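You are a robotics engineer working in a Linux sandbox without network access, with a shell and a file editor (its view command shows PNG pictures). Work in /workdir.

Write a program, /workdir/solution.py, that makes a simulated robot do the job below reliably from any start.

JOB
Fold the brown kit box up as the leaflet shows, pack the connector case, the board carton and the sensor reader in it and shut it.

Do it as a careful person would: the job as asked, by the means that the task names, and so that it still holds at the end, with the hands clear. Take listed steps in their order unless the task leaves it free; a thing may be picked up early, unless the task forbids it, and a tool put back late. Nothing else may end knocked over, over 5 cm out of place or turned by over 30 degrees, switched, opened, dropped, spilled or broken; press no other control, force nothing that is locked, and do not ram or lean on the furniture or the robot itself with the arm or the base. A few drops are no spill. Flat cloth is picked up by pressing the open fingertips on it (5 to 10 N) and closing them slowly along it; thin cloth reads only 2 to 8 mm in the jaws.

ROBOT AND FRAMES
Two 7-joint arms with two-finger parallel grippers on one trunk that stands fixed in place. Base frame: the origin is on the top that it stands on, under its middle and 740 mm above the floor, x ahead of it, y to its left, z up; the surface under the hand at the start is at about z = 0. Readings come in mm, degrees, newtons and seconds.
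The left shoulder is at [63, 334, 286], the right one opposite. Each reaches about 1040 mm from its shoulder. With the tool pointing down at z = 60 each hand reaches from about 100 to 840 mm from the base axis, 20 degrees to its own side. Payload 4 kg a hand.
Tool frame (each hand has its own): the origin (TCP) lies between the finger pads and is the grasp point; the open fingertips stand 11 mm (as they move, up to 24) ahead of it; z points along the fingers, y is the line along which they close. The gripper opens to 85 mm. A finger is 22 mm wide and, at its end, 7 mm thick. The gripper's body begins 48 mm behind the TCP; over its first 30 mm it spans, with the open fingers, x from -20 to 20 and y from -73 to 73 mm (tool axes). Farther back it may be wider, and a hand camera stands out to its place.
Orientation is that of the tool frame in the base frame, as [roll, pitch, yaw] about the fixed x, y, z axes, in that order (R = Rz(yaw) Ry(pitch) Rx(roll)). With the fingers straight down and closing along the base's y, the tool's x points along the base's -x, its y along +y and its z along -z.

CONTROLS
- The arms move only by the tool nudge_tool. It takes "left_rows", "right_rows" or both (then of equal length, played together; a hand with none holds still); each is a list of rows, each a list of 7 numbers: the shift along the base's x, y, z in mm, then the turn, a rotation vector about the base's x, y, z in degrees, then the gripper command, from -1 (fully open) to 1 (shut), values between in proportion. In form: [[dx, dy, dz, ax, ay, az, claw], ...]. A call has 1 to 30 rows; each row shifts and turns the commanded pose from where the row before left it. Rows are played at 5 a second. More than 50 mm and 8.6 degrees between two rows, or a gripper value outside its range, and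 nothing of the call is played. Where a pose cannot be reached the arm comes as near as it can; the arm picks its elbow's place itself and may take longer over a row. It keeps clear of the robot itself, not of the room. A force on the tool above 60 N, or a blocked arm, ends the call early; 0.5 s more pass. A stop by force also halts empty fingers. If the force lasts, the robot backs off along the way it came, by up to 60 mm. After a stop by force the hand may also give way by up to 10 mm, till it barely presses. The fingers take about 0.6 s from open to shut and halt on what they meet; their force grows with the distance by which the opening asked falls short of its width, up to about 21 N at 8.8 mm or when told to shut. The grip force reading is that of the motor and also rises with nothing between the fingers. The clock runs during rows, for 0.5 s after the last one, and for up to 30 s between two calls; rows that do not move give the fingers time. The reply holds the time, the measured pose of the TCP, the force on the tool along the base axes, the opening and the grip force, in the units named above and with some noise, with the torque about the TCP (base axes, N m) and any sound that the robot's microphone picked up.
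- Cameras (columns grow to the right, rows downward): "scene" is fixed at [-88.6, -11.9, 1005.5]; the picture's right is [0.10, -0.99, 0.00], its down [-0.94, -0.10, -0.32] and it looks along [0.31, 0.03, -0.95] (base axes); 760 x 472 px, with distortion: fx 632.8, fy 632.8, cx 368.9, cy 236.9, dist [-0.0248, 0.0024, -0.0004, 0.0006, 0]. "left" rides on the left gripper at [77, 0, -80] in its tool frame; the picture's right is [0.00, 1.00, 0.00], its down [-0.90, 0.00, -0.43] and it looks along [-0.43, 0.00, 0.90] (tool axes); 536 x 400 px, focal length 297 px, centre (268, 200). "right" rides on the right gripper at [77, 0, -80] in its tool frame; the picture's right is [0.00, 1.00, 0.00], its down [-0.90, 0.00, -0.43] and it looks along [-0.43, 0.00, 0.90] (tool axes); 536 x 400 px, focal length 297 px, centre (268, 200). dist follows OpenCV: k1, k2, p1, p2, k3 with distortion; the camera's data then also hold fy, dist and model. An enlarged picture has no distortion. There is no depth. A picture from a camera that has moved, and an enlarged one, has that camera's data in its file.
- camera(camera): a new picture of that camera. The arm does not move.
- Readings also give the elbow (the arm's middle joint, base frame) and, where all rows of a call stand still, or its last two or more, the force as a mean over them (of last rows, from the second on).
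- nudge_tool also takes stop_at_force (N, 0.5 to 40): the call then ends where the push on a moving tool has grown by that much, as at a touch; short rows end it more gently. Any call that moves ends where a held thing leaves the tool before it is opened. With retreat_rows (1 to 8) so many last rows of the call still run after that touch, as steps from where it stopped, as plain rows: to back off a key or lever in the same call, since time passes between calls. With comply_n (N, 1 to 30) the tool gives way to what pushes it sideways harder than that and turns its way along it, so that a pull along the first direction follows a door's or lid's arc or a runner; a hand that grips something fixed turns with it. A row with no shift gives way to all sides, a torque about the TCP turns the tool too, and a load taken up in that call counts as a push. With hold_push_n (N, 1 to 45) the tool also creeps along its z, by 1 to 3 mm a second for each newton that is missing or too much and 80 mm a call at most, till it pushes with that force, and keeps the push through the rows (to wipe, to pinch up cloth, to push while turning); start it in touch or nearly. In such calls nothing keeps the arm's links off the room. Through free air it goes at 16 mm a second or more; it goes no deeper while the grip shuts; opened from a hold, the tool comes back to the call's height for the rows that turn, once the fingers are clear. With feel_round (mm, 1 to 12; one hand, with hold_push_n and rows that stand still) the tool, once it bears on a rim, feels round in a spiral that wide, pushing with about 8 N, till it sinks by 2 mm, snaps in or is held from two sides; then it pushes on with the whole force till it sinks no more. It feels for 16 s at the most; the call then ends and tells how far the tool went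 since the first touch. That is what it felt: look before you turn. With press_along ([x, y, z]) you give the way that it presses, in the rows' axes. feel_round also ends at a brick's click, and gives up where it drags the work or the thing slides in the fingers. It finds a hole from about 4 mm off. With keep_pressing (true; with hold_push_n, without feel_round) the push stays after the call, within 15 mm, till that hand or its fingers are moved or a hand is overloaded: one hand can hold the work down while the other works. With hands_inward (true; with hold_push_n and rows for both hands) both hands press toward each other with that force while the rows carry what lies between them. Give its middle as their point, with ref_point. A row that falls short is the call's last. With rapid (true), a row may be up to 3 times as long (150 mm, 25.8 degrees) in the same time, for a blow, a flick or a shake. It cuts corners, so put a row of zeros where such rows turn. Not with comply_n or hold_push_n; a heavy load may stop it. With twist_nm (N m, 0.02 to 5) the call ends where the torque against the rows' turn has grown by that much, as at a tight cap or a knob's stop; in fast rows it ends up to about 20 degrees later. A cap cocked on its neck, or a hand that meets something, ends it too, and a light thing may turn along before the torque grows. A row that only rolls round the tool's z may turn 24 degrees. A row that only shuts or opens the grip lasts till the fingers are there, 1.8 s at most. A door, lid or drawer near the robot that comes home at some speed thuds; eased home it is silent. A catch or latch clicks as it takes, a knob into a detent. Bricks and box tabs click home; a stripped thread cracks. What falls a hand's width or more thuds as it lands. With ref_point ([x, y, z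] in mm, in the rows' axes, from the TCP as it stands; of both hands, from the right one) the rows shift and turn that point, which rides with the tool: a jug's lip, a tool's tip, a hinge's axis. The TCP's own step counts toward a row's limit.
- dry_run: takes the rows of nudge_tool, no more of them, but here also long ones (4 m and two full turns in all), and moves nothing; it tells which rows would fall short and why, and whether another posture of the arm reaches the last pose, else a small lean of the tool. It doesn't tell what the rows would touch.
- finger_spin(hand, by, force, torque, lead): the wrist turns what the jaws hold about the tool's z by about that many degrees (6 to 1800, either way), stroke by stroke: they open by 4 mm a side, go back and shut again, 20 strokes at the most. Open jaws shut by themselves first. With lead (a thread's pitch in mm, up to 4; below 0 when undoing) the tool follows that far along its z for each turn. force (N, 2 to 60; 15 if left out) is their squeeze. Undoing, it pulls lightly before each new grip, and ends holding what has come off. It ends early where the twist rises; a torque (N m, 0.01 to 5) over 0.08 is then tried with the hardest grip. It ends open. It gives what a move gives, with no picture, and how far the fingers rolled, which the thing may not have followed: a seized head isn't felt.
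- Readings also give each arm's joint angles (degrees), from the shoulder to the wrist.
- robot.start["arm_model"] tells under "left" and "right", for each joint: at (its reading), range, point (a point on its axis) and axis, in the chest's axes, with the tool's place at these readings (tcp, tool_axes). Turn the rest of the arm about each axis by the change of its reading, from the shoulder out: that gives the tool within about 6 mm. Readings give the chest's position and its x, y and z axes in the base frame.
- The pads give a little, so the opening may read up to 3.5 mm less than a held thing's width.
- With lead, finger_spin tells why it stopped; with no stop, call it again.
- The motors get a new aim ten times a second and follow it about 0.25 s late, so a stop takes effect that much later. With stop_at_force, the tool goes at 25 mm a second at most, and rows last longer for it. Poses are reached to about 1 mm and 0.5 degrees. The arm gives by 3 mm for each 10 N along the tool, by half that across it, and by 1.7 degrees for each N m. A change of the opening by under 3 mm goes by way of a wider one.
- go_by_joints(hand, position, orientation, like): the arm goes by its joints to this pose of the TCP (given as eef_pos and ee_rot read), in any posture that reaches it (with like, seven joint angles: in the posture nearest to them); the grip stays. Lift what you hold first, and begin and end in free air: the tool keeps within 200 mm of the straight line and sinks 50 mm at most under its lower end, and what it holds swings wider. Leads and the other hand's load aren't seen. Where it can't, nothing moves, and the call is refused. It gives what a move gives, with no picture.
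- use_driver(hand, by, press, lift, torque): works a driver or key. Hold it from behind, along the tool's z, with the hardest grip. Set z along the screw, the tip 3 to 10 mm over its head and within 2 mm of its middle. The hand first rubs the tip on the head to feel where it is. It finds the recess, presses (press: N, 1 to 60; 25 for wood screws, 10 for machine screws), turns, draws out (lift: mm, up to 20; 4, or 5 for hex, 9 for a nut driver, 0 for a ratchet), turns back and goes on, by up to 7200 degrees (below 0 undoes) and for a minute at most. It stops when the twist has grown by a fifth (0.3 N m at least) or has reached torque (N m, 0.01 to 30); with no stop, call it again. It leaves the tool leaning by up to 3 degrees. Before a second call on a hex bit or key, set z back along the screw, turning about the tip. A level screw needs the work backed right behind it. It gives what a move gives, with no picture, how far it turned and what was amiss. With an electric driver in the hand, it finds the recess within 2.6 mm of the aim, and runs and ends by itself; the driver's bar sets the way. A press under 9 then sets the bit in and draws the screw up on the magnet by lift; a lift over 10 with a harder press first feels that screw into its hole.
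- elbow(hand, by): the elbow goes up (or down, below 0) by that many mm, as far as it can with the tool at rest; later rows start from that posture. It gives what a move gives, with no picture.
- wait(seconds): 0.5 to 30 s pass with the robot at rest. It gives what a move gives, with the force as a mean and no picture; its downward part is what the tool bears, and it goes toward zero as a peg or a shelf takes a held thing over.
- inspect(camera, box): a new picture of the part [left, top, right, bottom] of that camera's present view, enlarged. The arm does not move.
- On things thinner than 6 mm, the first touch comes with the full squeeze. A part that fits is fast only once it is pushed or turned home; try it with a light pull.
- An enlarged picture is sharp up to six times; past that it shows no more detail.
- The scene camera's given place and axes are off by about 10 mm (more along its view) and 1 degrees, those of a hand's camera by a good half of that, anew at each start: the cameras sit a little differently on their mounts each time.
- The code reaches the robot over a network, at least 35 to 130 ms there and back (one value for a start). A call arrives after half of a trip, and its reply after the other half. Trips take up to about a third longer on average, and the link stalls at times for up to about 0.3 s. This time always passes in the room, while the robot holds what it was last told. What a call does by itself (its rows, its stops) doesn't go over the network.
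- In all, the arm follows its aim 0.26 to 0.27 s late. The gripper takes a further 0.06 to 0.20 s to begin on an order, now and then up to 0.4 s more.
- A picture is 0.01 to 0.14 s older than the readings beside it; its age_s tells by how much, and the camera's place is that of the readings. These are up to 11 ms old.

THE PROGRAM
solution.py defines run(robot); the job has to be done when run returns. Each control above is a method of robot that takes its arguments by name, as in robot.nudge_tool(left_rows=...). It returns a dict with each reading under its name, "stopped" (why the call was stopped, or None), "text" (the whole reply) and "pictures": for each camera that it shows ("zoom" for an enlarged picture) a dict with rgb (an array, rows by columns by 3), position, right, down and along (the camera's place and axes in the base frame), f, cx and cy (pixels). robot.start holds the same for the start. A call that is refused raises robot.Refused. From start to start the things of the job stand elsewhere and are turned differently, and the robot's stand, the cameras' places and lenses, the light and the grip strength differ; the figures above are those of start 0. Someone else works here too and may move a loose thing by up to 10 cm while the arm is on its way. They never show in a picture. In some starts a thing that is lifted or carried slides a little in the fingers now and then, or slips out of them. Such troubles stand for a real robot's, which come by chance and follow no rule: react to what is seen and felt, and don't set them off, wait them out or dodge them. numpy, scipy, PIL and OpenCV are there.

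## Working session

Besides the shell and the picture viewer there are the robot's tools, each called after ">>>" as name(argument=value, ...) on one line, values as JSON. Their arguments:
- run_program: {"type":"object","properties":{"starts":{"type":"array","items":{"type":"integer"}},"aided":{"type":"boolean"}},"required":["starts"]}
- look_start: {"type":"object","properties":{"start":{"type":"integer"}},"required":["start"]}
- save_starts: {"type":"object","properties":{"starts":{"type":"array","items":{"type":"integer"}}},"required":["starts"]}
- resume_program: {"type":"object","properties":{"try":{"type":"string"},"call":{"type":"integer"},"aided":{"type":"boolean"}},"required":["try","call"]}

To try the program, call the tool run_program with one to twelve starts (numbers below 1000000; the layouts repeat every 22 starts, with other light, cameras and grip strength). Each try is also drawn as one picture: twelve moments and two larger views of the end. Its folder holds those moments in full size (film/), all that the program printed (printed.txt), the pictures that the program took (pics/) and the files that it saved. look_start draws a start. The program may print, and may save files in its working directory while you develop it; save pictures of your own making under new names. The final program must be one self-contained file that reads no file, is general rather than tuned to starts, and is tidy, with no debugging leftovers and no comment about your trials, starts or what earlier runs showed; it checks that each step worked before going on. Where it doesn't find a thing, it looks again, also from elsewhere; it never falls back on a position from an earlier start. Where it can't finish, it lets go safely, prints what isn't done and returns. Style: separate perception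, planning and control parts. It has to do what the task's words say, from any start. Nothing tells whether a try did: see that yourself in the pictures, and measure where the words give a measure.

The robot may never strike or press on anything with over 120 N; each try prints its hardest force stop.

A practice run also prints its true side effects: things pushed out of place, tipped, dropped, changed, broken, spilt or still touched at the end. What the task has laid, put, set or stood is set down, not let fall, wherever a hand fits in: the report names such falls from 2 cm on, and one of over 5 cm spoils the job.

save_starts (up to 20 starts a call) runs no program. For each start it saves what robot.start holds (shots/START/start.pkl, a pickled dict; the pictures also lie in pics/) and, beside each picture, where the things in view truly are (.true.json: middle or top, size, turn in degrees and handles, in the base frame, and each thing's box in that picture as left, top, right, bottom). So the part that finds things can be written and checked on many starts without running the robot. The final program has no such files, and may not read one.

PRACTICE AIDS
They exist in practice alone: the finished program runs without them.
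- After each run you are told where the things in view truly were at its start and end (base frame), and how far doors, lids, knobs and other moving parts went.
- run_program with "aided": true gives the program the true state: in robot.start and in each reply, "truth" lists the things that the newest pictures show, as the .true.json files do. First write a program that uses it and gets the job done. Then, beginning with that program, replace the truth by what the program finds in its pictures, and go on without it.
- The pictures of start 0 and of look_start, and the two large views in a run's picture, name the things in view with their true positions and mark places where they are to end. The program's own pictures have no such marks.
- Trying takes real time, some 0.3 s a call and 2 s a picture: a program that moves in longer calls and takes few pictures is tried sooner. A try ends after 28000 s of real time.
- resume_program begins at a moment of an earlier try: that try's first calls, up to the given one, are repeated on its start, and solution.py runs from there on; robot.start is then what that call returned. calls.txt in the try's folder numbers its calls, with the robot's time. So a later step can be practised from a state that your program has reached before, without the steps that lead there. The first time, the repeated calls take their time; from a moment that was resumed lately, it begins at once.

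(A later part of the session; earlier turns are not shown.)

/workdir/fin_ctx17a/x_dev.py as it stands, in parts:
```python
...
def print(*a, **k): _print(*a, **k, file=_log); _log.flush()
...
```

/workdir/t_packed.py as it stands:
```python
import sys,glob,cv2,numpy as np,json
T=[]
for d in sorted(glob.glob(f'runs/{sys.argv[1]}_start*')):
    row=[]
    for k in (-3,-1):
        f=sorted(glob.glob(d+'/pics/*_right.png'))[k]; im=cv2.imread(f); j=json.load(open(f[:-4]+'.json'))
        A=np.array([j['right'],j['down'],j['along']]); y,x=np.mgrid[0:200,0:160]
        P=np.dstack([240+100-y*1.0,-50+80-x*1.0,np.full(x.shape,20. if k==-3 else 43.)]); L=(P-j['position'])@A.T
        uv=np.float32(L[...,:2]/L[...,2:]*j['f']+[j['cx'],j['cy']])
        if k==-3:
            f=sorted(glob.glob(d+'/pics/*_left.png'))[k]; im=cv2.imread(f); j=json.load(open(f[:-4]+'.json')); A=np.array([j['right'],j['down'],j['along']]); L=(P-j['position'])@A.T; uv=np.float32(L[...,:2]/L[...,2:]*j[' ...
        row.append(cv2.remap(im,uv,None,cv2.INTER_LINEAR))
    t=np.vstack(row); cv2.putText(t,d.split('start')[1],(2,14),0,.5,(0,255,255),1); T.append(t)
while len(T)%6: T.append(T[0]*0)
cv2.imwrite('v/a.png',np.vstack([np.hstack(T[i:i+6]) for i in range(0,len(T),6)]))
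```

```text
truly, parts that move: brown kit box left lid wing turns from 90 (shut) to 0 (open) degrees: 0 at the start, 0 to 164.2 on the way, 86.8 at the end; brown kit box right lid wing turns from 90 (shut) to 0 (open) degrees: 0 at the start, -0.2 to 163.6 on the way, 86.5 at the end; brown kit box right back ear turns from 90 (shut) to 0 (open) degrees: 0 at the start, -74.3 to 160.6 on the way, 84.3 at the end; brown kit box lid flap turns from 90 (shut) to 0 (open) degrees: 0 at the start, 0 to 105.7 on the way, 43.1 at the end; brown kit box left back ear turns from 90 (shut) to 0 (open) degrees: 0 at the start, -77.7 to 152.3 on the way, 87.2 at the end; brown kit box lid turns from 90 (shut) to 0 (open) degrees: -0 at the start, -0.1 to 92.3 on the way, 50 at the end; brown kit box right side turns from 90 (shut) to 0 (open) degrees: 0 at the start, 0 to 160 on the way, 90 at the end; brown kit box back wall turns from 90 (shut) to 0 (open) degrees: -0 at the start, -0.2 to 63.3 on the way, 32.8 at the end
A motion failed: the box is not where it was
A motion failed: the edge slipped off the finger
Stopped: not found: box. Not done: shut the lid and tuck its flap in.

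start 204: the program ran to its end; ended at 1007 s after 500 calls; force stops 0; side effects: none; picture: runs/110_start204/film.png
truly, at the start (base frame, mm): brown kit box middle [146.0, 22.0, 2.0], turned -80.0 degrees; connector case middle [3.0, 176.0, 9.0], turned -16.0 degrees; brown kit box inside top [147.0, 22.0, 3.0], turned -80.0 degrees; board carton middle [238.0, 309.0, 9.0], turned 127.0 degrees; sensor reader middle [267.0, -304.0, 9.0], turned -68.0 degrees; box leaflet middle [483.0, -78.0, 133.0], turned -97.0 degrees; brown kit box right lid wing middle [308.0, -38.0, 2.0], turned to 0.0 degrees (shut 90.0, open 0.0); brown kit box lid flap middle [357.0, 57.0, 2.0], turned to 0.0 degrees (shut 90.0, open 0.0); brown kit box lid middle [291.0, 46.0, 2.0], turned to -0.0 degrees (shut 90.0, open 0.0); brown kit box right back ear middle [236.0, -60.0, 2.0], turned to 0.0 degrees (shut 90.0, open 0.0); brown kit box back wall middle [221.0, 35.0, 2.0], turned to -0.0 degrees (shut 90.0, open 0.0); brown kit box left lid wing middle [279.0, 132.0, 2.0], turned to 0.0 degrees (shut 90.0, open 0.0); brown kit box right side middle [162.0, -73.0, 2.0], turned to 0.0 degrees (shut 90.0, open 0.0); brown kit box left back ear middle [204.0, 129.0, 2.0], turned to 0.0 degrees (shut 90.0, open 0.0); brown kit box left side middle [130.0, 117.0, 2.0], turned to 0.0 degrees (shut 90.0, open 0.0); brown kit box right front ear middle [85.0, -86.0, 2.0], turned to -0.0 degrees (shut 90.0, open 0.0)
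truly, at the end (base frame, mm): brown kit box middle [241.0, -52.0, 2.0], turned -2.0 degrees; brown kit box inside top [241.0, -51.0, 3.0], turned -2.0 degrees; brown kit box wall top middle [239.0, -106.0, 41.0], turned to 91.0 degrees (shut 90.0, open 0.0); brown kit box lid flap middle [240.0, -97.0, 29.0], turned to 87.4 degrees (shut 90.0, open 0.0); brown kit box front wall middle [239.0, -109.0, 21.0], turned to 89.2 degrees (shut 90.0, open 0.0); brown kit box back wall middle [243.0, 5.0, 21.0], turned to 86.5 degrees (shut 90.0, open 0.0); brown kit box inner wall middle [239.0, -102.0, 21.0], turned to 87.9 degrees (shut 90.0, open 0.0); brown kit box lid middle [241.0, -45.0, 42.0], turned to 91.3 degrees (shut 90.0, open 0.0); brown kit box right front ear middle [292.0, -107.0, 21.0], turned to 89.5 degrees (shut 90.0, open 0.0); brown kit box right back ear middle [297.0, 0.0, 21.0], turned to 89.2 degrees (shut 90.0, open 0.0); brown kit box left lid wing middle [168.0, -46.0, 29.0], turned to 87.0 degrees (shut 90.0, open 0.0); brown kit box right lid wing middle [313.0, -50.0, 29.0], turned to 88.0 degrees (shut 90.0, open 0.0); brown kit box right side middle [318.0, -55.0, 21.0], turned to 89.2 degrees (shut 90.0, open 0.0); brown kit box left side middle [164.0, -50.0, 21.0], turned to 89.2 degrees (shut 90.0, open 0.0); box leaflet middle [483.0, -78.0, 133.0], turned -97.0 degrees
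truly, parts that move: brown kit box right lid wing turns from 90 (shut) to 0 (open) degrees: 0 at the start, 0 to 164.3 on the way, 88 at the end; brown kit box lid flap turns from 90 (shut) to 0 (open) degrees: 0 at the start, 0 to 109.5 on the way, 87.4 at the end; brown kit box lid turns from 90 (shut) to 0 (open) degrees: -0 at the start, -0 to 91.3 on the way, 91.3 at the end; brown kit box right back ear turns from 90 (shut) to 0 (open) degrees: 0 at the start, -78 to 155.6 on the way, 89.2 at the end; brown kit box back wall turns from 90 (shut) to 0 (open) degrees: -0 at the start, -0.1 to 90.7 on the way, 86.5 at the end; brown kit box left lid wing turns from 90 (shut) to 0 (open) degrees: 0 at the start, 0 to 163.6 on the way, 87 at the end; brown kit box right side turns from 90 (shut) to 0 (open) degrees: 0 at the start, 0 to 160.7 on the way, 89.2 at the end; brown kit box left back ear turns from 90 (shut) to 0 (open) degrees: 0 at the start, -77.7 to 153.8 on the way, 89.2 at the end
A motion failed: the board carton is not where it was
A motion failed: go_by_joints was refused: it found no way there; nothing moved
The box is folded, packed and shut.

start 205: the program ran to its end; ended at 1060 s after 505 calls; force stops 0; side effects: none; picture: runs/110_start205/film.png
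truly, at the start (base frame, mm): brown kit box middle [167.0, 18.0, 2.0], turned -2.0 degrees; connector case middle [320.0, 218.0, 9.0], turned -154.0 degrees; brown kit box inside top [167.0, 19.0, 3.0], turned -2.0 degrees; board carton middle [239.0, 339.0, 9.0], turned 129.0 degrees; sensor reader middle [242.0, -243.0, 9.0], turned 148.0 degrees; brown kit box right front ear middle [260.0, -63.0, 2.0], turned to -0.0 degrees (shut 90.0, open 0.0); box leaflet middle [514.0, 119.0, 133.0], turned -92.0 degrees; brown kit box right side middle [263.0, 14.0, 2.0], turned to 0.0 degrees (shut 90.0, open 0.0); brown kit box right back ear middle [266.0, 89.0, 2.0], turned to 0.0 degrees (shut 90.0, open 0.0); brown kit box front wall middle [164.0, -59.0, 2.0], turned to -0.0 degrees (shut 90.0, open 0.0); brown kit box wall top middle [163.0, -81.0, 2.0], turned to -0.0 degrees (shut 90.0, open 0.0); brown kit box inner wall middle [162.0, -104.0, 2.0], turned to 0.0 degrees (shut 90.0, open 0.0); brown kit box right lid wing middle [259.0, 164.0, 2.0], turned to 0.0 degrees (shut 90.0, open 0.0); brown kit box back wall middle [170.0, 94.0, 2.0], turned to -0.0 degrees (shut 90.0, open 0.0); brown kit box left front ear middle [68.0, -56.0, 2.0], turned to -0.0 degrees (shut 90.0, open 0.0); brown kit box lid middle [173.0, 165.0, 2.0], turned to -0.0 degrees (shut 90.0, open 0.0)
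truly, at the end (base frame, mm): brown kit box middle [242.0, -49.0, 2.0], turned -1.0 degrees; brown kit box inside top [242.0, -48.0, 3.0], turned -1.0 degrees; brown kit box wall top middle [242.0, -103.0, 41.0], turned to 91.3 degrees (shut 90.0, open 0.0); brown kit box lid flap middle [242.0, -95.0, 29.0], turned to 87.4 degrees (shut 90.0, open 0.0); brown kit box back wall middle [243.0, 8.0, 21.0], turned to 86.5 degrees (shut 90.0, open 0.0); brown kit box front wall middle [242.0, -106.0, 21.0], turned to 89.2 degrees (shut 90.0, open 0.0); brown kit box inner wall middle [242.0, -99.0, 21.0], turned to 87.7 degrees (shut 90.0, open 0.0); brown kit box lid middle [243.0, -42.0, 43.0], turned to 91.3 degrees (shut 90.0, open 0.0); brown kit box right front ear middle [294.0, -104.0, 21.0], turned to 89.5 degrees (shut 90.0, open 0.0); brown kit box right back ear middle [298.0, 3.0, 21.0], turned to 89.2 degrees (shut 90.0, open 0.0); brown kit box left lid wing middle [170.0, -44.0, 29.0], turned to 87.1 degrees (shut 90.0, open 0.0); brown kit box right lid wing middle [315.0, -46.0, 29.0], turned to 87.8 degrees (shut 90.0, open 0.0); brown kit box left side middle [166.0, -48.0, 21.0], turned to 89.2 degrees (shut 90.0, open 0.0); brown kit box right side middle [319.0, -51.0, 21.0], turned to 89.4 degrees (shut 90.0, open 0.0); box leaflet middle [514.0, 119.0, 133.0], turned -92.0 degrees
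truly, parts that move: brown kit box right front ear turns from 90 (shut) to 0 (open) degrees: -0 at the start, -74.9 to 164.8 on the way, 89.5 at the end; brown kit box right side turns from 90 (shut) to 0 (open) degrees: 0 at the start, 0 to 160.7 on the way, 89.4 at the end; brown kit box right back ear turns from 90 (shut) to 0 (open) degrees: 0 at the start, -77.7 to 158.5 on the way, 89.2 at the end; brown kit box front wall turns from 90 (shut) to 0 (open) degrees: -0 at the start, -0.1 to 90.9 on the way, 89.2 at the end; brown kit box wall top turns from 90 (shut) to 0 (open) degrees: -0 at the start, -0.4 to 98.5 on the way, 91.3 at the end; brown kit box inner wall turns from 90 (shut) to 0 (open) degrees: 0 at the start, 0 to 109.1 on the way, 87.7 at the end; brown kit box right lid wing turns from 90 (shut) to 0 (open) degrees: 0 at the start, -0.2 to 166.7 on the way, 87.8 at the end; brown kit box back wall turns from 90 (shut) to 0 (open) degrees: -0 at the start, -0.2 to 90.7 on the way, 86.5 at the end
A motion failed: the board carton is not where it was
The box is folded, packed and shut.

start 206: the program ran to its end; ended at 940 s after 470 calls; force stops 0; side effects: none; picture: runs/110_start206/film.png
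truly, at the start (base frame, mm): brown kit box middle [168.0, 41.0, 2.0], turned -86.0 degrees; connector case middle [187.0, 213.0, 9.0], turned -55.0 degrees; brown kit box inside top [170.0, 41.0, 3.0], turned -86.0 degrees; board carton middle [329.0, 258.0, 9.0], turned 63.0 degrees; sensor reader middle [242.0, -207.0, 9.0], turned -148.0 degrees; box leaflet middle [504.0, -36.0, 133.0], turned -95.0 degrees; brown kit box right lid wing middle [324.0, -34.0, 2.0], turned to 0.0 degrees (shut 90.0, open 0.0); brown kit box lid flap middle [381.0, 57.0, 2.0], turned to 0.0 degrees (shut 90.0, open 0.0); brown kit box lid middle [315.0, 52.0, 2.0], turned to -0.0 degrees (shut 90.0, open 0.0); brown kit box right back ear middle [251.0, -49.0, 2.0], turned to 0.0 degrees (shut 90.0, open 0.0); brown kit box back wall middle [244.0, 47.0, 2.0], turned to -0.0 degrees (shut 90.0, open 0.0); brown kit box left lid wing middle [311.0, 138.0, 2.0], turned to 0.0 degrees (shut 90.0, open 0.0); brown kit box right side middle [175.0, -55.0, 2.0], turned to 0.0 degrees (shut 90.0, open 0.0); brown kit box left back ear middle [236.0, 142.0, 2.0], turned to 0.0 degrees (shut 90.0, open 0.0); brown kit box left side middle [161.0, 137.0, 2.0], turned to 0.0 degrees (shut 90.0, open 0.0); brown kit box right front ear middle [98.0, -60.0, 2.0], turned to -0.0 degrees (shut 90.0, open 0.0)
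truly, at the end (base frame, mm): brown kit box middle [239.0, -54.0, 2.0], turned -1.0 degrees; brown kit box inside top [239.0, -52.0, 3.0], turned -1.0 degrees; brown kit box wall top middle [238.0, -107.0, 41.0], turned to 90.6 degrees (shut 90.0, open 0.0); brown kit box lid flap middle [238.0, -99.0, 29.0], turned to 87.4 degrees (shut 90.0, open 0.0); brown kit box front wall middle [238.0, -111.0, 21.0], turned to 89.2 degrees (shut 90.0, open 0.0); brown kit box back wall middle [240.0, 4.0, 21.0], turned to 86.5 degrees (shut 90.0, open 0.0); brown kit box inner wall middle [238.0, -103.0, 21.0], turned to 88.3 degrees (shut 90.0, open 0.0); brown kit box lid middle [239.0, -46.0, 42.0], turned to 91.3 degrees (shut 90.0, open 0.0); brown kit box right front ear middle [291.0, -108.0, 21.0], turned to 89.5 degrees (shut 90.0, open 0.0); brown kit box right back ear middle [294.0, -1.0, 21.0], turned to 89.2 degrees (shut 90.0, open 0.0); brown kit box left lid wing middle [167.0, -48.0, 29.0], turned to 87.9 degrees (shut 90.0, open 0.0); brown kit box right lid wing middle [312.0, -51.0, 29.0], turned to 88.3 degrees (shut 90.0, open 0.0); brown kit box right side middle [316.0, -55.0, 21.0], turned to 89.1 degrees (shut 90.0, open 0.0); brown kit box left side middle [162.0, -52.0, 21.0], turned to 89.2 degrees (shut 90.0, open 0.0); box leaflet middle [504.0, -36.0, 133.0], turned -95.0 degrees
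truly, parts that move: brown kit box right lid wing turns from 90 (shut) to 0 (open) degrees: 0 at the start, 0 to 164.8 on the way, 88.3 at the end; brown kit box lid flap turns from 90 (shut) to 0 (open) degrees: 0 at the start, 0 to 109.4 on the way, 87.4 at the end; brown kit box lid turns from 90 (shut) to 0 (open) degrees: -0 at the start, -0 to 91.4 on the way, 91.3 at the end; brown kit box right back ear turns from 90 (shut) to 0 (open) degrees: 0 at the start, -76.5 to 156.5 on the way, 89.2 at the end; brown kit box back wall turns from 90 (shut) to 0 (open) degrees: -0 at the start, -0.2 to 90.7 on the way, 86.5 at the end; brown kit box left lid wing turns from 90 (shut) to 0 (open) degrees: 0 at the start, 0 to 163.5 on the way, 87.9 at the end; brown kit box right side turns from 90 (shut) to 0 (open) degrees: 0 at the start, 0 to 160.4 on the way, 89.1 at the end; brown kit box left back ear turns from 90 (shut) to 0 (open) degrees: 0 at the start, -77.8 to 155.7 on the way, 89.2 at the end
The box is folded, packed and shut.

start 207: the program ran to its end; ended at 900 s after 465 calls; force stops 0; side effects: none; picture: runs/110_start207/film.png
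truly, at the start (base frame, mm): brown kit box middle [147.0, 15.0, 2.0], turned -106.0 degrees; connector case middle [65.0, 210.0, 9.0], turned -24.0 degrees; brown kit box inside top [149.0, 14.0, 3.0], turned -106.0 degrees; board carton middle [283.0, 220.0, 9.0], turned 156.0 degrees; sensor reader middle [23.0, -122.0, 9.0], turned 32.0 degrees; box leaflet middle [498.0, 42.0, 133.0], turned -94.0 degrees; brown kit box lid flap middle [352.0, -46.0, 2.0], turned to 0.0 degrees (shut 90.0, open 0.0); brown kit box left lid wing middle [315.0, 55.0, 2.0], turned to 0.0 degrees (shut 90.0, open 0.0); brown kit box lid middle [289.0, -27.0, 2.0], turned to -0.0 degrees (shut 90.0, open 0.0); brown kit box right lid wing middle [267.0, -110.0, 2.0], turned to 0.0 degrees (shut 90.0, open 0.0); brown kit box back wall middle [221.0, -7.0, 2.0], turned to -0.0 degrees (shut 90.0, open 0.0); brown kit box left back ear middle [247.0, 85.0, 2.0], turned to 0.0 degrees (shut 90.0, open 0.0); brown kit box right back ear middle [193.0, -98.0, 2.0], turned to 0.0 degrees (shut 90.0, open 0.0); brown kit box left side middle [175.0, 107.0, 2.0], turned to 0.0 degrees (shut 90.0, open 0.0); brown kit box right side middle [120.0, -77.0, 2.0], turned to 0.0 degrees (shut 90.0, open 0.0); brown kit box front wall middle [74.0, 37.0, 2.0], turned to -0.0 degrees (shut 90.0, open 0.0)
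truly, at the end (base frame, mm): brown kit box middle [243.0, -53.0, 2.0], turned 0.0 degrees; brown kit box inside top [243.0, -51.0, 3.0], turned 0.0 degrees; brown kit box wall top middle [243.0, -106.0, 41.0], turned to 89.9 degrees (shut 90.0, open 0.0); brown kit box lid flap middle [243.0, -98.0, 30.0], turned to 87.6 degrees (shut 90.0, open 0.0); brown kit box back wall middle [243.0, 5.0, 21.0], turned to 86.4 degrees (shut 90.0, open 0.0); brown kit box front wall middle [243.0, -109.0, 21.0], turned to 89.2 degrees (shut 90.0, open 0.0); brown kit box inner wall middle [243.0, -102.0, 21.0], turned to 89.0 degrees (shut 90.0, open 0.0); brown kit box lid middle [243.0, -45.0, 43.0], turned to 91.0 degrees (shut 90.0, open 0.0); brown kit box right back ear middle [298.0, 1.0, 21.0], turned to 89.2 degrees (shut 90.0, open 0.0); brown kit box right front ear middle [296.0, -106.0, 21.0], turned to 89.5 degrees (shut 90.0, open 0.0); brown kit box left lid wing middle [171.0, -48.0, 29.0], turned to 86.9 degrees (shut 90.0, open 0.0); brown kit box right lid wing middle [316.0, -48.0, 29.0], turned to 88.1 degrees (shut 90.0, open 0.0); brown kit box left side middle [167.0, -52.0, 21.0], turned to 89.0 degrees (shut 90.0, open 0.0); brown kit box right side middle [320.0, -53.0, 21.0], turned to 89.0 degrees (shut 90.0, open 0.0); box leaflet middle [498.0, 42.0, 133.0], turned -94.0 degrees
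truly, parts that move: brown kit box lid flap turns from 90 (shut) to 0 (open) degrees: 0 at the start, 0 to 109.7 on the way, 87.6 at the end; brown kit box left lid wing turns from 90 (shut) to 0 (open) degrees: 0 at the start, 0 to 163.1 on the way, 86.9 at the end; brown kit box lid turns from 90 (shut) to 0 (open) degrees: -0 at the start, -0.1 to 91 on the way, 91 at the end; brown kit box right lid wing turns from 90 (shut) to 0 (open) degrees: 0 at the start, -0.1 to 164.4 on the way, 88.1 at the end; brown kit box back wall turns from 90 (shut) to 0 (open) degrees: -0 at the start, -0.2 to 90.7 on the way, 86.4 at the end; brown kit box left back ear turns from 90 (shut) to 0 (open) degrees: 0 at the start, -78.8 to 153 on the way, 89.2 at the end; brown kit box right back ear turns from 90 (shut) to 0 (open) degrees: 0 at the start, -77.2 to 157.4 on the way, 89.2 at the end; brown kit box left side turns from 90 (shut) to 0 (open) degrees: 0 at the start, 0 to 160.9 on the way, 89 at the end
The box is folded, packed and shut.

start 208: the program ran to its end; ended at 910 s after 475 calls; force stops 0; side effects: none; picture: runs/110_start208/film.png
truly, at the start (base frame, mm): brown kit box middle [148.0, 14.0, 2.0], turned -83.0 degrees; connector case middle [132.0, 195.0, 9.0], turned 86.0 degrees; brown kit box inside top [150.0, 14.0, 3.0], turned -83.0 degrees; board carton middle [269.0, 181.0, 9.0], turned -150.0 degrees; sensor reader middle [180.0, -172.0, 9.0], turned -5.0 degrees; box leaflet middle [500.0, -17.0, 133.0], turned -96.0 degrees; brown kit box lid flap middle [360.0, 39.0, 2.0], turned to 0.0 degrees (shut 90.0, open 0.0); brown kit box right lid wing middle [307.0, -54.0, 2.0], turned to 0.0 degrees (shut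 90.0, open 0.0); brown kit box lid middle [294.0, 31.0, 2.0], turned to -0.0 degrees (shut 90.0, open 0.0); brown kit box right back ear middle [234.0, -72.0, 2.0], turned to 0.0 degrees (shut 90.0, open 0.0); brown kit box left lid wing middle [286.0, 117.0, 2.0], turned to 0.0 degrees (shut 90.0, open 0.0); brown kit box back wall middle [224.0, 23.0, 2.0], turned to -0.0 degrees (shut 90.0, open 0.0); brown kit box left back ear middle [212.0, 118.0, 2.0], turned to 0.0 degrees (shut 90.0, open 0.0); brown kit box right side middle [159.0, -81.0, 2.0], turned to 0.0 degrees (shut 90.0, open 0.0); brown kit box left side middle [137.0, 110.0, 2.0], turned to 0.0 degrees (shut 90.0, open 0.0); brown kit box right front ear middle [82.0, -90.0, 2.0], turned to -0.0 degrees (shut 90.0, open 0.0)
truly, at the end (base frame, mm): brown kit box middle [238.0, -53.0, 2.0], turned -1.0 degrees; brown kit box inside top [238.0, -51.0, 3.0], turned -1.0 degrees; brown kit box wall top middle [237.0, -106.0, 41.0], turned to 90.4 degrees (shut 90.0, open 0.0); brown kit box lid flap middle [238.0, -98.0, 29.0], turned to 87.4 degrees (shut 90.0, open 0.0); brown kit box front wall middle [237.0, -110.0, 21.0], turned to 89.2 degrees (shut 90.0, open 0.0); brown kit box back wall middle [239.0, 5.0, 21.0], turned to 86.5 degrees (shut 90.0, open 0.0); brown kit box inner wall middle [238.0, -102.0, 21.0], turned to 88.6 degrees (shut 90.0, open 0.0); brown kit box lid middle [238.0, -45.0, 42.0], turned to 91.3 degrees (shut 90.0, open 0.0); brown kit box right front ear middle [290.0, -107.0, 21.0], turned to 89.5 degrees (shut 90.0, open 0.0); brown kit box right back ear middle [294.0, 0.0, 21.0], turned to 89.2 degrees (shut 90.0, open 0.0); brown kit box left lid wing middle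 [166.0, -47.0, 29.0], turned to 86.9 degrees (shut 90.0, open 0.0); brown kit box right lid wing middle [311.0, -49.0, 29.0], turned to 87.1 degrees (shut 90.0, open 0.0); brown kit box right side middle [315.0, -54.0, 21.0], turned to 89.1 degrees (shut 90.0, open 0.0); brown kit box left side middle [161.0, -52.0, 21.0], turned to 89.0 degrees (shut 90.0, open 0.0); box leaflet middle [500.0, -17.0, 133.0], turned -96.0 degrees
truly, parts that move: brown kit box lid flap turns from 90 (shut) to 0 (open) degrees: 0 at the start, 0 to 106.7 on the way, 87.4 at the end; brown kit box right lid wing turns from 90 (shut) to 0 (open) degrees: 0 at the start, 0 to 164.2 on the way, 87.1 at the end; brown kit box lid turns from 90 (shut) to 0 (open) degrees: -0 at the start, -0 to 91.3 on the way, 91.3 at the end; brown kit box right back ear turns from 90 (shut) to 0 (open) degrees: 0 at the start, -76.3 to 157.2 on the way, 89.2 at the end; brown kit box left lid wing turns from 90 (shut) to 0 (open) degrees: 0 at the start, 0 to 162.8 on the way, 86.9 at the end; brown kit box back wall turns from 90 (shut) to 0 (open) degrees: -0 at the start, -0.2 to 90.7 on the way, 86.5 at the end; brown kit box left back ear turns from 90 (shut) to 0 (open) degrees: 0 at the start, -78.4 to 155.8 on the way, 89.2 at the end; brown kit box right side turns from 90 (shut) to 0 (open) degrees: 0 at the start, 0 to 160.3 on the way, 89.1 at the end
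The box is folded, packed and shut.

start 209: the program ran to its end; ended at 898 s after 464 calls; force stops 0; side effects: none; picture: runs/110_start209/film.png
truly, at the start (base frame, mm): brown kit box middle [159.0, 128.0, 2.0], turned -115.0 degrees; connector case middle [187.0, 338.0, 9.0], turned 137.0 degrees; brown kit box inside top [161.0, 128.0, 3.0], turned -115.0 degrees; board carton middle [334.0, 268.0, 9.0], turned -94.0 degrees; sensor reader middle [163.0, -170.0, 9.0], turned -83.0 degrees; box leaflet middle [500.0, 54.0, 133.0], turned -87.0 degrees; brown kit box lid flap middle [353.0, 37.0, 2.0], turned to 0.0 degrees (shut 90.0, open 0.0); brown kit box lid middle [293.0, 66.0, 2.0], turned to -0.0 degrees (shut 90.0, open 0.0); brown kit box right lid wing middle [258.0, -13.0, 2.0], turned to 0.0 degrees (shut 90.0, open 0.0); brown kit box left lid wing middle [331.0, 142.0, 2.0], turned to 0.0 degrees (shut 90.0, open 0.0); brown kit box back wall middle [228.0, 96.0, 2.0], turned to -0.0 degrees (shut 90.0, open 0.0); brown kit box right back ear middle [187.0, 10.0, 2.0], turned to 0.0 degrees (shut 90.0, open 0.0); brown kit box left back ear middle [268.0, 183.0, 2.0], turned to 0.0 degrees (shut 90.0, open 0.0); brown kit box right side middle [118.0, 41.0, 2.0], turned to 0.0 degrees (shut 90.0, open 0.0); brown kit box left side middle [200.0, 215.0, 2.0], turned to 0.0 degrees (shut 90.0, open 0.0); hub hood middle [245.0, 725.0, 40.0], turned -90.0 degrees
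truly, at the end (base frame, mm): brown kit box middle [241.0, -52.0, 2.0], turned -2.0 degrees; brown kit box inside top [241.0, -50.0, 3.0], turned -2.0 degrees; brown kit box wall top middle [239.0, -106.0, 41.0], turned to 90.0 degrees (shut 90.0, open 0.0); brown kit box lid flap middle [239.0, -97.0, 30.0], turned to 87.7 degrees (shut 90.0, open 0.0); brown kit box back wall middle [242.0, 6.0, 21.0], turned to 86.4 degrees (shut 90.0, open 0.0); brown kit box front wall middle [239.0, -109.0, 21.0], turned to 89.2 degrees (shut 90.0, open 0.0); brown kit box inner wall middle [239.0, -102.0, 21.0], turned to 89.0 degrees (shut 90.0, open 0.0); brown kit box lid middle [241.0, -45.0, 43.0], turned to 90.8 degrees (shut 90.0, open 0.0); brown kit box right front ear middle [292.0, -107.0, 21.0], turned to 89.5 degrees (shut 90.0, open 0.0); brown kit box right back ear middle [297.0, 0.0, 21.0], turned to 89.2 degrees (shut 90.0, open 0.0); brown kit box left lid wing middle [168.0, -46.0, 29.0], turned to 86.9 degrees (shut 90.0, open 0.0); brown kit box right lid wing middle [313.0, -50.0, 29.0], turned to 88.6 degrees (shut 90.0, open 0.0); brown kit box right side middle [318.0, -54.0, 21.0], turned to 89.0 degrees (shut 90.0, open 0.0); brown kit box left side middle [164.0, -50.0, 21.0], turned to 89.1 degrees (shut 90.0, open 0.0); box leaflet middle [500.0, 54.0, 133.0], turned -87.0 degrees
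truly, parts that move: brown kit box lid flap turns from 90 (shut) to 0 (open) degrees: 0 at the start, 0 to 107.5 on the way, 87.7 at the end; brown kit box lid turns from 90 (shut) to 0 (open) degrees: -0 at the start, -0 to 90.8 on the way, 90.8 at the end; brown kit box right lid wing turns from 90 (shut) to 0 (open) degrees: 0 at the start, -0.1 to 166.4 on the way, 88.6 at the end; brown kit box left lid wing turns from 90 (shut) to 0 (open) degrees: 0 at the start, 0 to 162.3 on the way, 86.9 at the end; brown kit box back wall turns from 90 (shut) to 0 (open) degrees: -0 at the start, -0.2 to 90.7 on the way, 86.4 at the end; brown kit box right back ear turns from 90 (shut) to 0 (open) degrees: 0 at the start, -77.3 to 155.2 on the way, 89.2 at the end; brown kit box left back ear turns from 90 (shut) to 0 (open) degrees: 0 at the start, -77.3 to 154.2 on the way, 89.2 at the end; brown kit box right side turns from 90 (shut) to 0 (open) degrees: 0 at the start, 0 to 160.5 on the way, 89 at the end
The box is folded, packed and shut.
```

```bash
cd /workdir; for d in runs/110_start*; do echo "$d: $(cat $d/printed.txt | tr '\n' '|')"; done; python3 t_packed.py 110
```

```text
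runs/110_start198: A motion failed: a wing caught on a side|Stopped: an item is in the way. Not done: shut the lid and tuck its flap in.|
runs/110_start199: A motion failed: the board carton is not where it was|The box is folded, packed and shut.|
runs/110_start200: The box is folded, packed and shut.|
runs/110_start201: A motion failed: the flap caught on the front wall|Stopped: not found: box. Not done: shut the lid and tuck its flap in.|
runs/110_start202: The box is folded, packed and shut.|
runs/110_start203: A motion failed: the box is not where it was|A motion failed: the edge slipped off the finger|Stopped: not found: box. Not done: shut the lid and tuck its flap in.|
runs/110_start204: A motion failed: the board carton is not where it was|A motion failed: go_by_joints was refused: it found no way there; nothing moved|The box is folded, packed and shut.|
runs/110_start205: A motion failed: the board carton is not where it was|The box is folded, packed and shut.|
runs/110_start206: The box is folded, packed and shut.|
runs/110_start207: The box is folded, packed and shut.|
runs/110_start208: The box is folded, packed and shut.|
runs/110_start209: The box is folded, packed and shut.|
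```

```bash
cd /workdir && sed -n 1,320p fin/f_skills.py
```

```text
Hold = namedtuple("Hold", "at cam lean")  # where a hand presses the card down, in the box's axes
Crease = namedtuple("Crease", "hand along cam lean radii angle hold")  # along: at the lift and at the end of the bend
Ear = namedtuple("Ear", "hand cam bias hold")

CREASES = {  # card keeps little more than half of a bend, so each is bent far past its place
    "far side": Crease(RIGHT, (-20, -40), 180, (2, 0), (0.76, 0.76), 164, Hold((-40, 20), 180, (-6, 12))),
    "near side": Crease(RIGHT, (32, 42), 0, (0, 0), (0.76, 0.76), 164, Hold((40, 10), 0, (14, 12))),
    "far wing": Crease(LEFT, (160, 160), 180, (0, 8), (0.76, 1.2), 166, Hold((-45, 115), 0, (-8, -8))),
    "near wing": Crease(LEFT, (-160, -160), 180, (0, -8), (0.76, 1.2), 166, Hold((45, 140), -45, (15, 0))),
    "flap": Crease(LEFT, (-20, -20), 90, (8, 0), (0.76, 0.76), 112, Hold((-30, 110), -45, (0, -10)))}
ON_INNER_WALL = Hold((50, -120), -45, (15, 0))
EARS = {"far front ear": Ear(RIGHT, -45, 0, Hold((0, 120), 135, (8, 8))),
        "near front ear": Ear(LEFT, -135, 0, ON_INNER_WALL),
        "near back ear": Ear(LEFT, -25, -8, ON_INNER_WALL),
        "far back ear": Ear(LEFT, 45, 0, ON_INNER_WALL)}
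ON_BASE = Hold((-3, 20), 90, (10, 31))
ON_FLOOR = Hold((0, 0), -90, (13, -24))
ROOF = {"front wall": 90, "wall top": 80, "inner wall": 12}  # with the inner wall lying level on the ears
ROLL_V = -53.5  # the middle of the rolled front wall
ON_ROLL = Hold((-56, ROLL_V), 90, (-15, 22))
# the lid's angle, and the v, z and tilt of the fingertip that bends the flap in meanwhile
TUCK = [(53, -43, 97, -20), (56, -42, 86, -20), (60, -41, 76, -20), (65, -40, 66, -18), (71, -39.5, 55, -15),
        (77, -41, 46, -12)]


class Folder:
    """The hands' work on the box as it was last seen; confirm(hands) raises a Fault if it has moved since."""

    def __init__(self, rig, box, angles, confirm):
        self.rig, self.box, self.angles, self.confirm = rig, box, angles, confirm

    def holding(self, hold, height):
        return self.box.tip((*hold.at, height), hold.cam, hold.lean)

    def rocks(self, hold):
        """Whether the hold is on the raised lid, which tilts the box as it is pressed down to the bench."""
        return hold.at[1] > BASE_V and self.angles["back wall"] > 10

    def descent(self, hold):
        """A holding hand's way down to just above the card; round the back crease, where it rocks the box."""
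        u, v = hold.at
        if not self.rocks(hold):
            return [self.holding(hold, z) for z in (55, 9)]
        arc = [polar(v + 9 - BASE_V, a) for a in range(60, 0, -8)]
        return [self.box.tip((u, BASE_V + reach - 9, CARD + height), hold.cam, hold.lean) for reach, height in arc]

    def hover(self, poses, spare=0.0):
        self.rig.fly(poses, spare)
        self.confirm(list(poses))

    def engage(self, hand, hold, way, force, spare=0.0):
        """Bring a hand down its way of three poses, and the other one onto the card, which it then presses down."""
        rig, holder, (above, *down) = self.rig, other(hand), self.descent(hold)
        self.hover({holder: above, hand: way[0]}, spare)
        rig.go({holder: down, hand: [between(*way[:2], (k + 1) / len(down)) for k in range(len(down))]}, 20, 1)
        rig.trim(*HANDS)
        if rig.force(holder)[2] > 6:
            raise Fault("the holding hand came down on something")
        if not self.rocks(hold):
            self.confirm(HANDS)
        rig.go({holder: self.holding(hold, 3 - force / 2.3), hand: way[2]}, 5, 1)
        rig.press(holder, force)

    def slide(self, carry):
        """Clamp the blank by the edges of its wings and slide it."""
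        rig = self.rig

        def poses(frame, clear, height):
            return clamp(rig.room, frame, carry.grips, clear, height)
        self.hover(poses(self.box, 8, 55), carry.spare)
        rig.go(poses(self.box, 8, 8), 20, 1)
        rig.trim(*HANDS)
        self.confirm(HANDS)
        rig.go(poses(self.box, 8, 0), 3)
        rig.go(poses(self.box, -4.5, 0), 3, 1)
        if (rig.force(RIGHT) - rig.force(LEFT)) @ self.box.axes[:, 0] < 4:
            raise Fault("the blank is not between the hands")
        way = [poses(frame, -4.5, 0.5) for frame in carry.frames]
        rig.go({hand: [pair[hand] for pair in way] for hand in HANDS}, 15, 1)
        rig.go(poses(carry.frames[-1], 6, 1), 4)
        rig.lift(*HANDS)

    def crease(self, name):
        """Lift a panel by pushing on its free edge, and bend it over."""
        rig, box, panel, how = self.rig, self.box, PANELS[name], CREASES[name]
        out, across, hand = heading(panel.out), heading(panel.out + 90), how.hand
        outline = np.array(panel.outline)
        hinge = panel.hinge @ out[:2]
        length, width = (outline @ out[:2]).max() - hinge, np.ptp(outline @ across[:2])
        shift, preload, sink = 0.0, 6.0, 1.5

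        def finger(reach, height, along=how.along[0]):
            point = out * (hinge + shift + reach + PAD_HALF_WIDTH) + across * along + UP * height
            return box.tip(point, how.cam, how.lean)

        def over(a):
            radius = length * np.interp(a, (125, 160), how.radii)
            return finger(polar(radius, a)[0] + polar(CREASE_Z, a)[1],
                          polar(min(radius, length), a)[1] + CREASE_Z - polar(CREASE_Z, a)[0],
                          np.interp(a, (60, 100), how.along))
        self.engage(hand, how.hold, [finger(length + 7, z) for z in (100 if self.rocks(how.hold) else 55, 6, -1)], 30)
        if self.angles[name] < 12:
            reach = length - 4
            for _ in range(4):
                rig.go({hand: finger(reach, -sink)}, 4, 1)
                missing = 4.0 * width / length - rig.force(hand) @ box.axes @ out
                if missing < 1.5:
                    break
                reach -= np.clip(missing / 1.8, 1, 4)
                sink += np.clip(rig.measured(hand).p[2] - finger(reach, 0).p[2], 0, 2)
            else:
                raise Fault("the finger met no edge")
            preload = (rig.measured(hand).p - rig.aim[hand].p) @ box.axes @ out
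            shift = reach + preload - length + 0.5
            lift = [finger(polar(length, a)[0] - preload, 1 - sink + polar(0.9 * length, a)[1])
                    for a in range(5, 30, 5)]
            back = [finger(length + 4, polar(0.9 * length, 25)[1] - 6), finger(length + 5, 0.5 - sink / 2)]
            rig.go({hand: lift + back}, 6)
        low = polar(length, 8)[1] + sink / 2
        rig.go({hand: [finger(polar(length, a)[0] - preload * np.interp(a, (8, 60), (0.95, 0.2)),
                              polar(length, a)[1] - low) for a in (8, 13, 20, 28, 36, 44, 52, 60)]}, 6)
        if self.angles[name] < 45 and rig.force(hand) @ box.axes @ out < 0.8:
            raise Fault("the edge slipped off the finger")
        rig.go({hand: [over(a) for a in np.linspace(70, how.angle, 7)]}, 6)
        for _ in range(3):
            high = rig.measured(hand).p[2] - over(how.angle).p[2]
            if name == "flap" or high < 1 or rig.force(hand)[2] > 35:  # the flap's spring is to hold the lid shut
                break
            rig.go({hand: raised(rig.aim[hand], -min(1.3 * high, 7))}, 4)
        rig.go({hand: [rig.aim[hand]] * 4 + [over(a) for a in np.linspace(how.angle, 65, 6)[1:]]}, 12)
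        rig.lift(hand)
        rig.go({other(hand): self.descent(how.hold)[::-1]}, 20)

    def ear(self, name):
        """Sweep an ear round its upright hinge, low down and leaning away from it."""
        rig, how = self.rig, EARS[name]
        s, t, R = SIDES[name.split()[0]], ENDS[name.split()[1]], tool_axes(how.cam)

        def finger(a, height=5.0, off=0.0):
            cos, sin = polar(1.0, a)
            along, normal = np.array([-s * sin, t * cos, 0]), np.array([s * cos, t * sin, 0])
            support = PAD_HALF_WIDTH * abs(normal @ R[:, 0]) + PAD_THICKNESS * abs(normal @ R[:, 1])
            point = ([s * 78, t * SIDE_V, height] + np.interp(a, (0, 90), (35, 31)) * along
                     + (CREASE_Z + support + off) * normal)
            return self.box.tip(point, how.cam, (np.interp(a, (-10, 15), (0, 7)) * normal + how.bias * along)[:2])
        first = np.clip(self.angles[name] + 4, -55, -35)
        self.engage(how.hand, how.hold, [finger(first, z, 9) for z in (55, 9, 5)], 22, 20)
        rig.go({how.hand: [finger(a) for a in np.linspace(first, 70, 9)]}, 9)
        rig.go({how.hand: [finger(a) for a in np.linspace(70, 155 if t > 0 else 164, 8)[1:]]}, 8, 3, stop_at_force=15)
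        rig.go({how.hand: [finger(130), finger(95), finger(65), finger(65, 58)]}, 18)
        rig.lift(other(how.hand))

    def stand(self, name):
        """Push a side that has sunk back upright."""
        s = SIDES[name.split()[0]]

        def finger(u, height):
            return self.box.tip((s * u, 25, height), s * 45)
        self.engage(LEFT, ON_INNER_WALL, [finger(106, 58), finger(106, 33), finger(100, 33)], 22)
        self.rig.go({LEFT: finger(86.5, 33)}, 4, 1)
        self.rig.go({LEFT: [finger(100, 33), finger(100, 58)]}, 20)
        self.rig.lift(RIGHT)

    def astride(self, v, z, w=42.0, u=24.0):
        """The fingers across the front wall, with the inner pad's end at v, z; high up they need less lean."""
        lean = min(np.interp(v, (-130, -60), (16, 6)), np.interp(z, (50, 80), (16, 10)))
        return self.box.tip((u, v - w / 2, z), 0, (lean, 0), w)

    def raise_front(self):
        """Lift the front panels by their side edge, push them upright, and bend the inner wall over the ears."""
        rig = self.rig

        def beside(a, off, z=0.0):
            reach, height = polar(68, a)
            return self.box.tip((71.2 + PAD_HALF_WIDTH + off, -BASE_V - reach, height + z), 0)

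        def wall(a):
            reach, height = polar(82, a)
            return self.astride(-BASE_V - reach - np.interp(a, (20, 90), (4, 8)), height - 14)

        def roof(a):
            reach, height = polar(33, a)
            return self.astride(-BASE_V + reach - polar(8, a)[1], 42.5 + height)
        behind = [self.astride(-BASE_V - 92, z) for z in (80, 14)]
        if self.angles["front wall"] < 20:
            self.engage(RIGHT, ON_BASE, [beside(0, 8, 55), beside(0, 8, 6), beside(0, 6, -1)], 40, 50)
            rig.go({RIGHT: beside(0, -6, -1)}, 4, 1)
            rig.go({RIGHT: [beside(a, -6, -1) for a in (*range(5, 45, 5), 50, 60, 70, 80)]}, 8)
            if rig.force(RIGHT) @ self.box.axes[:, 0] < 2.5:
                raise Fault("the edge slipped off the finger")
            rig.go({RIGHT: [beside(70, -4), beside(60, 10)]}, 15)
            rig.go({RIGHT: [beside(60, 10, 20)] + behind}, 25, 1)
            rig.trim(RIGHT)
        else:
            self.engage(RIGHT, ON_BASE, behind + behind[1:], 40, 50)
        rig.go({RIGHT: [wall(a) for a in range(20, 91, 10)]}, 10)
        rig.go({RIGHT: [roof(a) for a in range(75, -1, -15)]}, 6)

    def regain_front(self):
        """Draw front panels that are already creased back over the ears."""
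        way = []
        for t in np.linspace(0, 1, 7):
            angles = {name: angle + t * max(ROOF.get(name, 0) - angle, 0) for name, angle in self.angles.items()}
            R, shift = placements(Frame(0, 0, 0), angles)["inner wall"]
            way.append(self.astride(*(R @ [0, -129, 0] + shift)[1:]))
        self.engage(RIGHT, ON_BASE, [raised(way[0], z) for z in (40, 16, 8)], 40, 50)
        self.rig.go({RIGHT: way}, 5, stop_at_force=18)

    def squeeze_front(self):
        """Lead the inner wall down with the inner fingertip, while the outer finger backs the front wall."""
        rig = self.rig

        def backing(w, z, u):
            return self.astride(w - BASE_V - 4, z, w, u)
        rig.go({RIGHT: self.astride(-25, 31)}, 5, 1, stop_at_force=18)
        # The pad would stick to the card and curl up, did it not also slide along the wall.
        for way in ([backing(29, 29, 24), backing(29, 24, 14)], backing(25.5, 16, 0), backing(22, 9, -12)):
            rig.go({RIGHT: way}, 5, 1, stop_at_force=22)
        rig.go({RIGHT: backing(16, 11, -12)}, 4)
        for pull in (5, 8, 11):  # the fingers alone are too weak to draw the tabs over the floor
            rig.go({RIGHT: [self.pinching(14, 0, -12, pull / 2), self.pinching(16, 0, -12, pull)]}, 2, 1)
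            rig.go({RIGHT: self.pinching(13, 0, -12)}, 3, 1)
            if rig.measured(RIGHT).w < 12:
                break

    def latch_front(self):
        """Push the pinched inner wall down till its tabs click; if need be again, and with the other hand too."""
        rig = self.rig
        rig.go({RIGHT: self.pinching(-2, 0, -12)}, 3, 1)
        if "click" not in rig.sounds:
            rig.go({RIGHT: self.pinching(5, 14, -12)}, 4, 2)
            rig.go({RIGHT: [self.pinching(12, 14, 40), self.pinching(12, 0, 40)]}, 6, 3)
            rig.go({RIGHT: self.pinching(-3, 0, 40)}, 3, 1)
        if "click" not in rig.sounds:
            rig.go({LEFT: [self.holding(ON_BASE, 58), self.holding(ON_ROLL, 58), self.holding(ON_ROLL, 44)]}, 20)
            rig.go({LEFT: self.holding(ON_ROLL, 26)}, 3, 2)

    def roll_front(self):
        """Roll the inner wall in over the ears, and push its tabs into their slots."""
        rig = self.rig
        rig.sounds.clear()
        if self.angles["front wall"] > 82:
            self.engage(RIGHT, ON_BASE, [self.pinching(z, 35, -12) for z in (60, 50, 50)], 40, 50)
            rig.go({RIGHT: [self.pinching(13, 35, -12), self.pinching(13, 0, -12)]}, 5, 3, stop_at_force=18)
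        else:
            (self.raise_front if self.angles["wall top"] < 25 else self.regain_front)()
            self.squeeze_front()
        if 6 < rig.measured(RIGHT).w < 12:
            self.latch_front()
        along = self.box.local(rig.aim[RIGHT].p)[0]
        rig.go({RIGHT: [self.pinching(9, 0, along), self.astride(-19, 9, 50, along)]}, 3, 3)
        rig.lift(RIGHT, by=70)
        if "click" not in rig.sounds:
            raise Fault("the tabs did not click home")
        self.level_front()
        rig.lift(LEFT)

    def level_front(self):
        """Press the roll's inner edge right down, so that the lid can shut flush."""
        rig, above = self.rig, self.pinching(56, 0, -12, -3)
        rig.go({RIGHT: above}, 20, 3)
        rig.trim(RIGHT)
        rig.go({RIGHT: raised(above, -27)}, 4, 2)
        rig.go({RIGHT: raised(above, 20)}, 15)

    def pinching(self, height, w, u=0.0, pull=0.0, box=None):
        return (box or self.box).tip((u, ROLL_V - pull, height), 0, (6, 0), w)

    def drag(self, goal):
        """Pinch the rolled front wall, lead the box down onto its base if it is tilted, and draw it to the goal."""
        rig, tilt = self.rig, self.angles["base"]

        def on_roll(height, w, a=tilt):
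            pose = self.pinching(height, w, box=Frame(0, 0, 0))
            R, shift = placements(self.box, {**self.angles, "base": a})["base"]
            return Pose(R @ pose.p + shift, R @ pose.R, w)
        rig.fly({LEFT: RESTS[LEFT]})
        self.hover({RIGHT: on_roll(58, 26)}, 30)
        rig.go({RIGHT: on_roll(22, 26)}, 12, 1)
        rig.trim(RIGHT)
        rig.go({RIGHT: on_roll(22, 0)}, 5, 3)
        if rig.measured(RIGHT).w < 4:
            raise Fault("the front wall is not in the fingers")
        down = [on_roll(22, 0, a) for a in np.arange(0, tilt, 4)[::-1]]
        rig.go({RIGHT: down + [self.pinching(22, 0, box=goal)]}, 12, 1)
        rig.go({RIGHT: self.pinching(22, 26, box=goal)}, 5, 3)
        rig.lift(RIGHT)

    def back_wall(self):
        """Lift the lid by the flap's side edge, then push it from behind till the back wall stands against the ears.

        The finger keeps drawing outward along the card, since a thrust would fold the lid's crease instead.
        """
        rig, first = self.rig, max(self.angles["back wall"] + 0.75 * self.angles["lid"], 0)

        def beside(a, off, z=-1.0, radius=158.4):
            edge = np.array([61 + off, *polar(radius, a)]) + [0, BASE_V, z - min(2.8 * first, 9)]
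            return self.box.tip(edge + PAD_HALF_WIDTH * heading(20), 200)

        def behind(a):
            v, z = polar(173, a)
            height = max(z - np.interp(a, (15, 70), (34, 20)), 8)
            lean = np.interp(a, (30, 90), (8, 0)), np.interp(a, (70, 100), (0, 7))
            return self.box.tip((0, BASE_V + v + CREASE_Z + PAD_HALF_WIDTH, height), 90, lean)
        turning, high, low = (self.box.tip((0, 252, z), cam, (8, 0)) for z, cam in ((100, -35), (100, 90), (10, 90)))
        if first < 10:
            self.engage(LEFT, ON_FLOOR, [beside(first, 9, 55), beside(first, 9, 6), beside(first, 7)], 40)
            rig.go({LEFT: beside(first, -6)}, 4, 1)
            rig.go({LEFT: [beside(*each) for each in np.linspace((first, -6, -1, 158.4), (58, -14, -1, 163), 13)]}, 8)
            rig.go({LEFT: [beside(a, -13, -1, 162) for a in (50, 42, 34, 26)]}, 12)
            rig.go({LEFT: [beside(24, 8), beside(24, 8, 40), turning, high, low]}, 25, 1)
            rig.trim(LEFT)
        else:
            self.engage(LEFT, ON_FLOOR, [high, low, low], 40)
        rig.go({LEFT: [behind(a) for a in np.linspace(12, 99, 15)]}, 12, 2)
        rig.go({LEFT: [behind(a) for a in range(90, 30, -10)] + [high]}, 25)
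        rig.lift(RIGHT, by=70)
```

```bash
cd /workdir && cat > t_seq.py <<'EOF'
import sys,glob,cv2,numpy as np
R=[]
for s in sys.argv[3:]:
    N=[p for p in sorted(glob.glob(f'runs/110_start{s}/pics/*.png'))]
    n=lambda p:int(p.split('/')[-1][:3])
    P=[a for a,b in zip(N,N[1:]) if 'left' in a and 'right' in b and n(b)==n(a)+1 and int(sys.argv[1])<n(a)<int(sys.argv[2])]
    print(s,[n(p) for p in P])
    T=[]
    for p in P[:16]:
        t=cv2.resize(cv2.imread(p)[20:340,60:480],(210,160),interpolation=cv2.INTER_AREA); cv2.putText(t,f'{s} {n(p)}',(2,14),0,.5,(0,255,255),1); T.append(t)
    while len(T)<16: T.append(T[0]*0)
    R+=[np.hstack(T[:8]),np.hstack(T[8:])]
cv2.imwrite('v/b.png',np.vstack(R))
EOF
python3 t_seq.py 290 700 198 201 203 200
```

```text
198 [305, 320, 328, 347, 354, 359, 364, 373, 385, 392, 398, 403, 412, 424, 431, 436, 441, 450, 462, 469, 474, 479, 501, 523, 543, 557, 571, 591, 611, 630, 650]
201 [309, 324, 332, 351, 358, 363, 368, 392, 399, 404, 410, 433, 453, 460, 463, 468, 484, 504, 523, 541, 572, 579, 582, 587, 602, 606, 611, 616, 621, 626, 632, 637, 642, 647]
203 [319, 334, 343, 361, 369, 382, 391, 403, 410, 413, 418, 440, 447, 452, 457, 478, 499, 520, 535, 549, 563, 578, 597, 617, 635, 652, 685, 692, 695]
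200 [309, 322, 330, 349, 371, 377, 394, 403, 416, 432, 452, 472, 490, 522]
```

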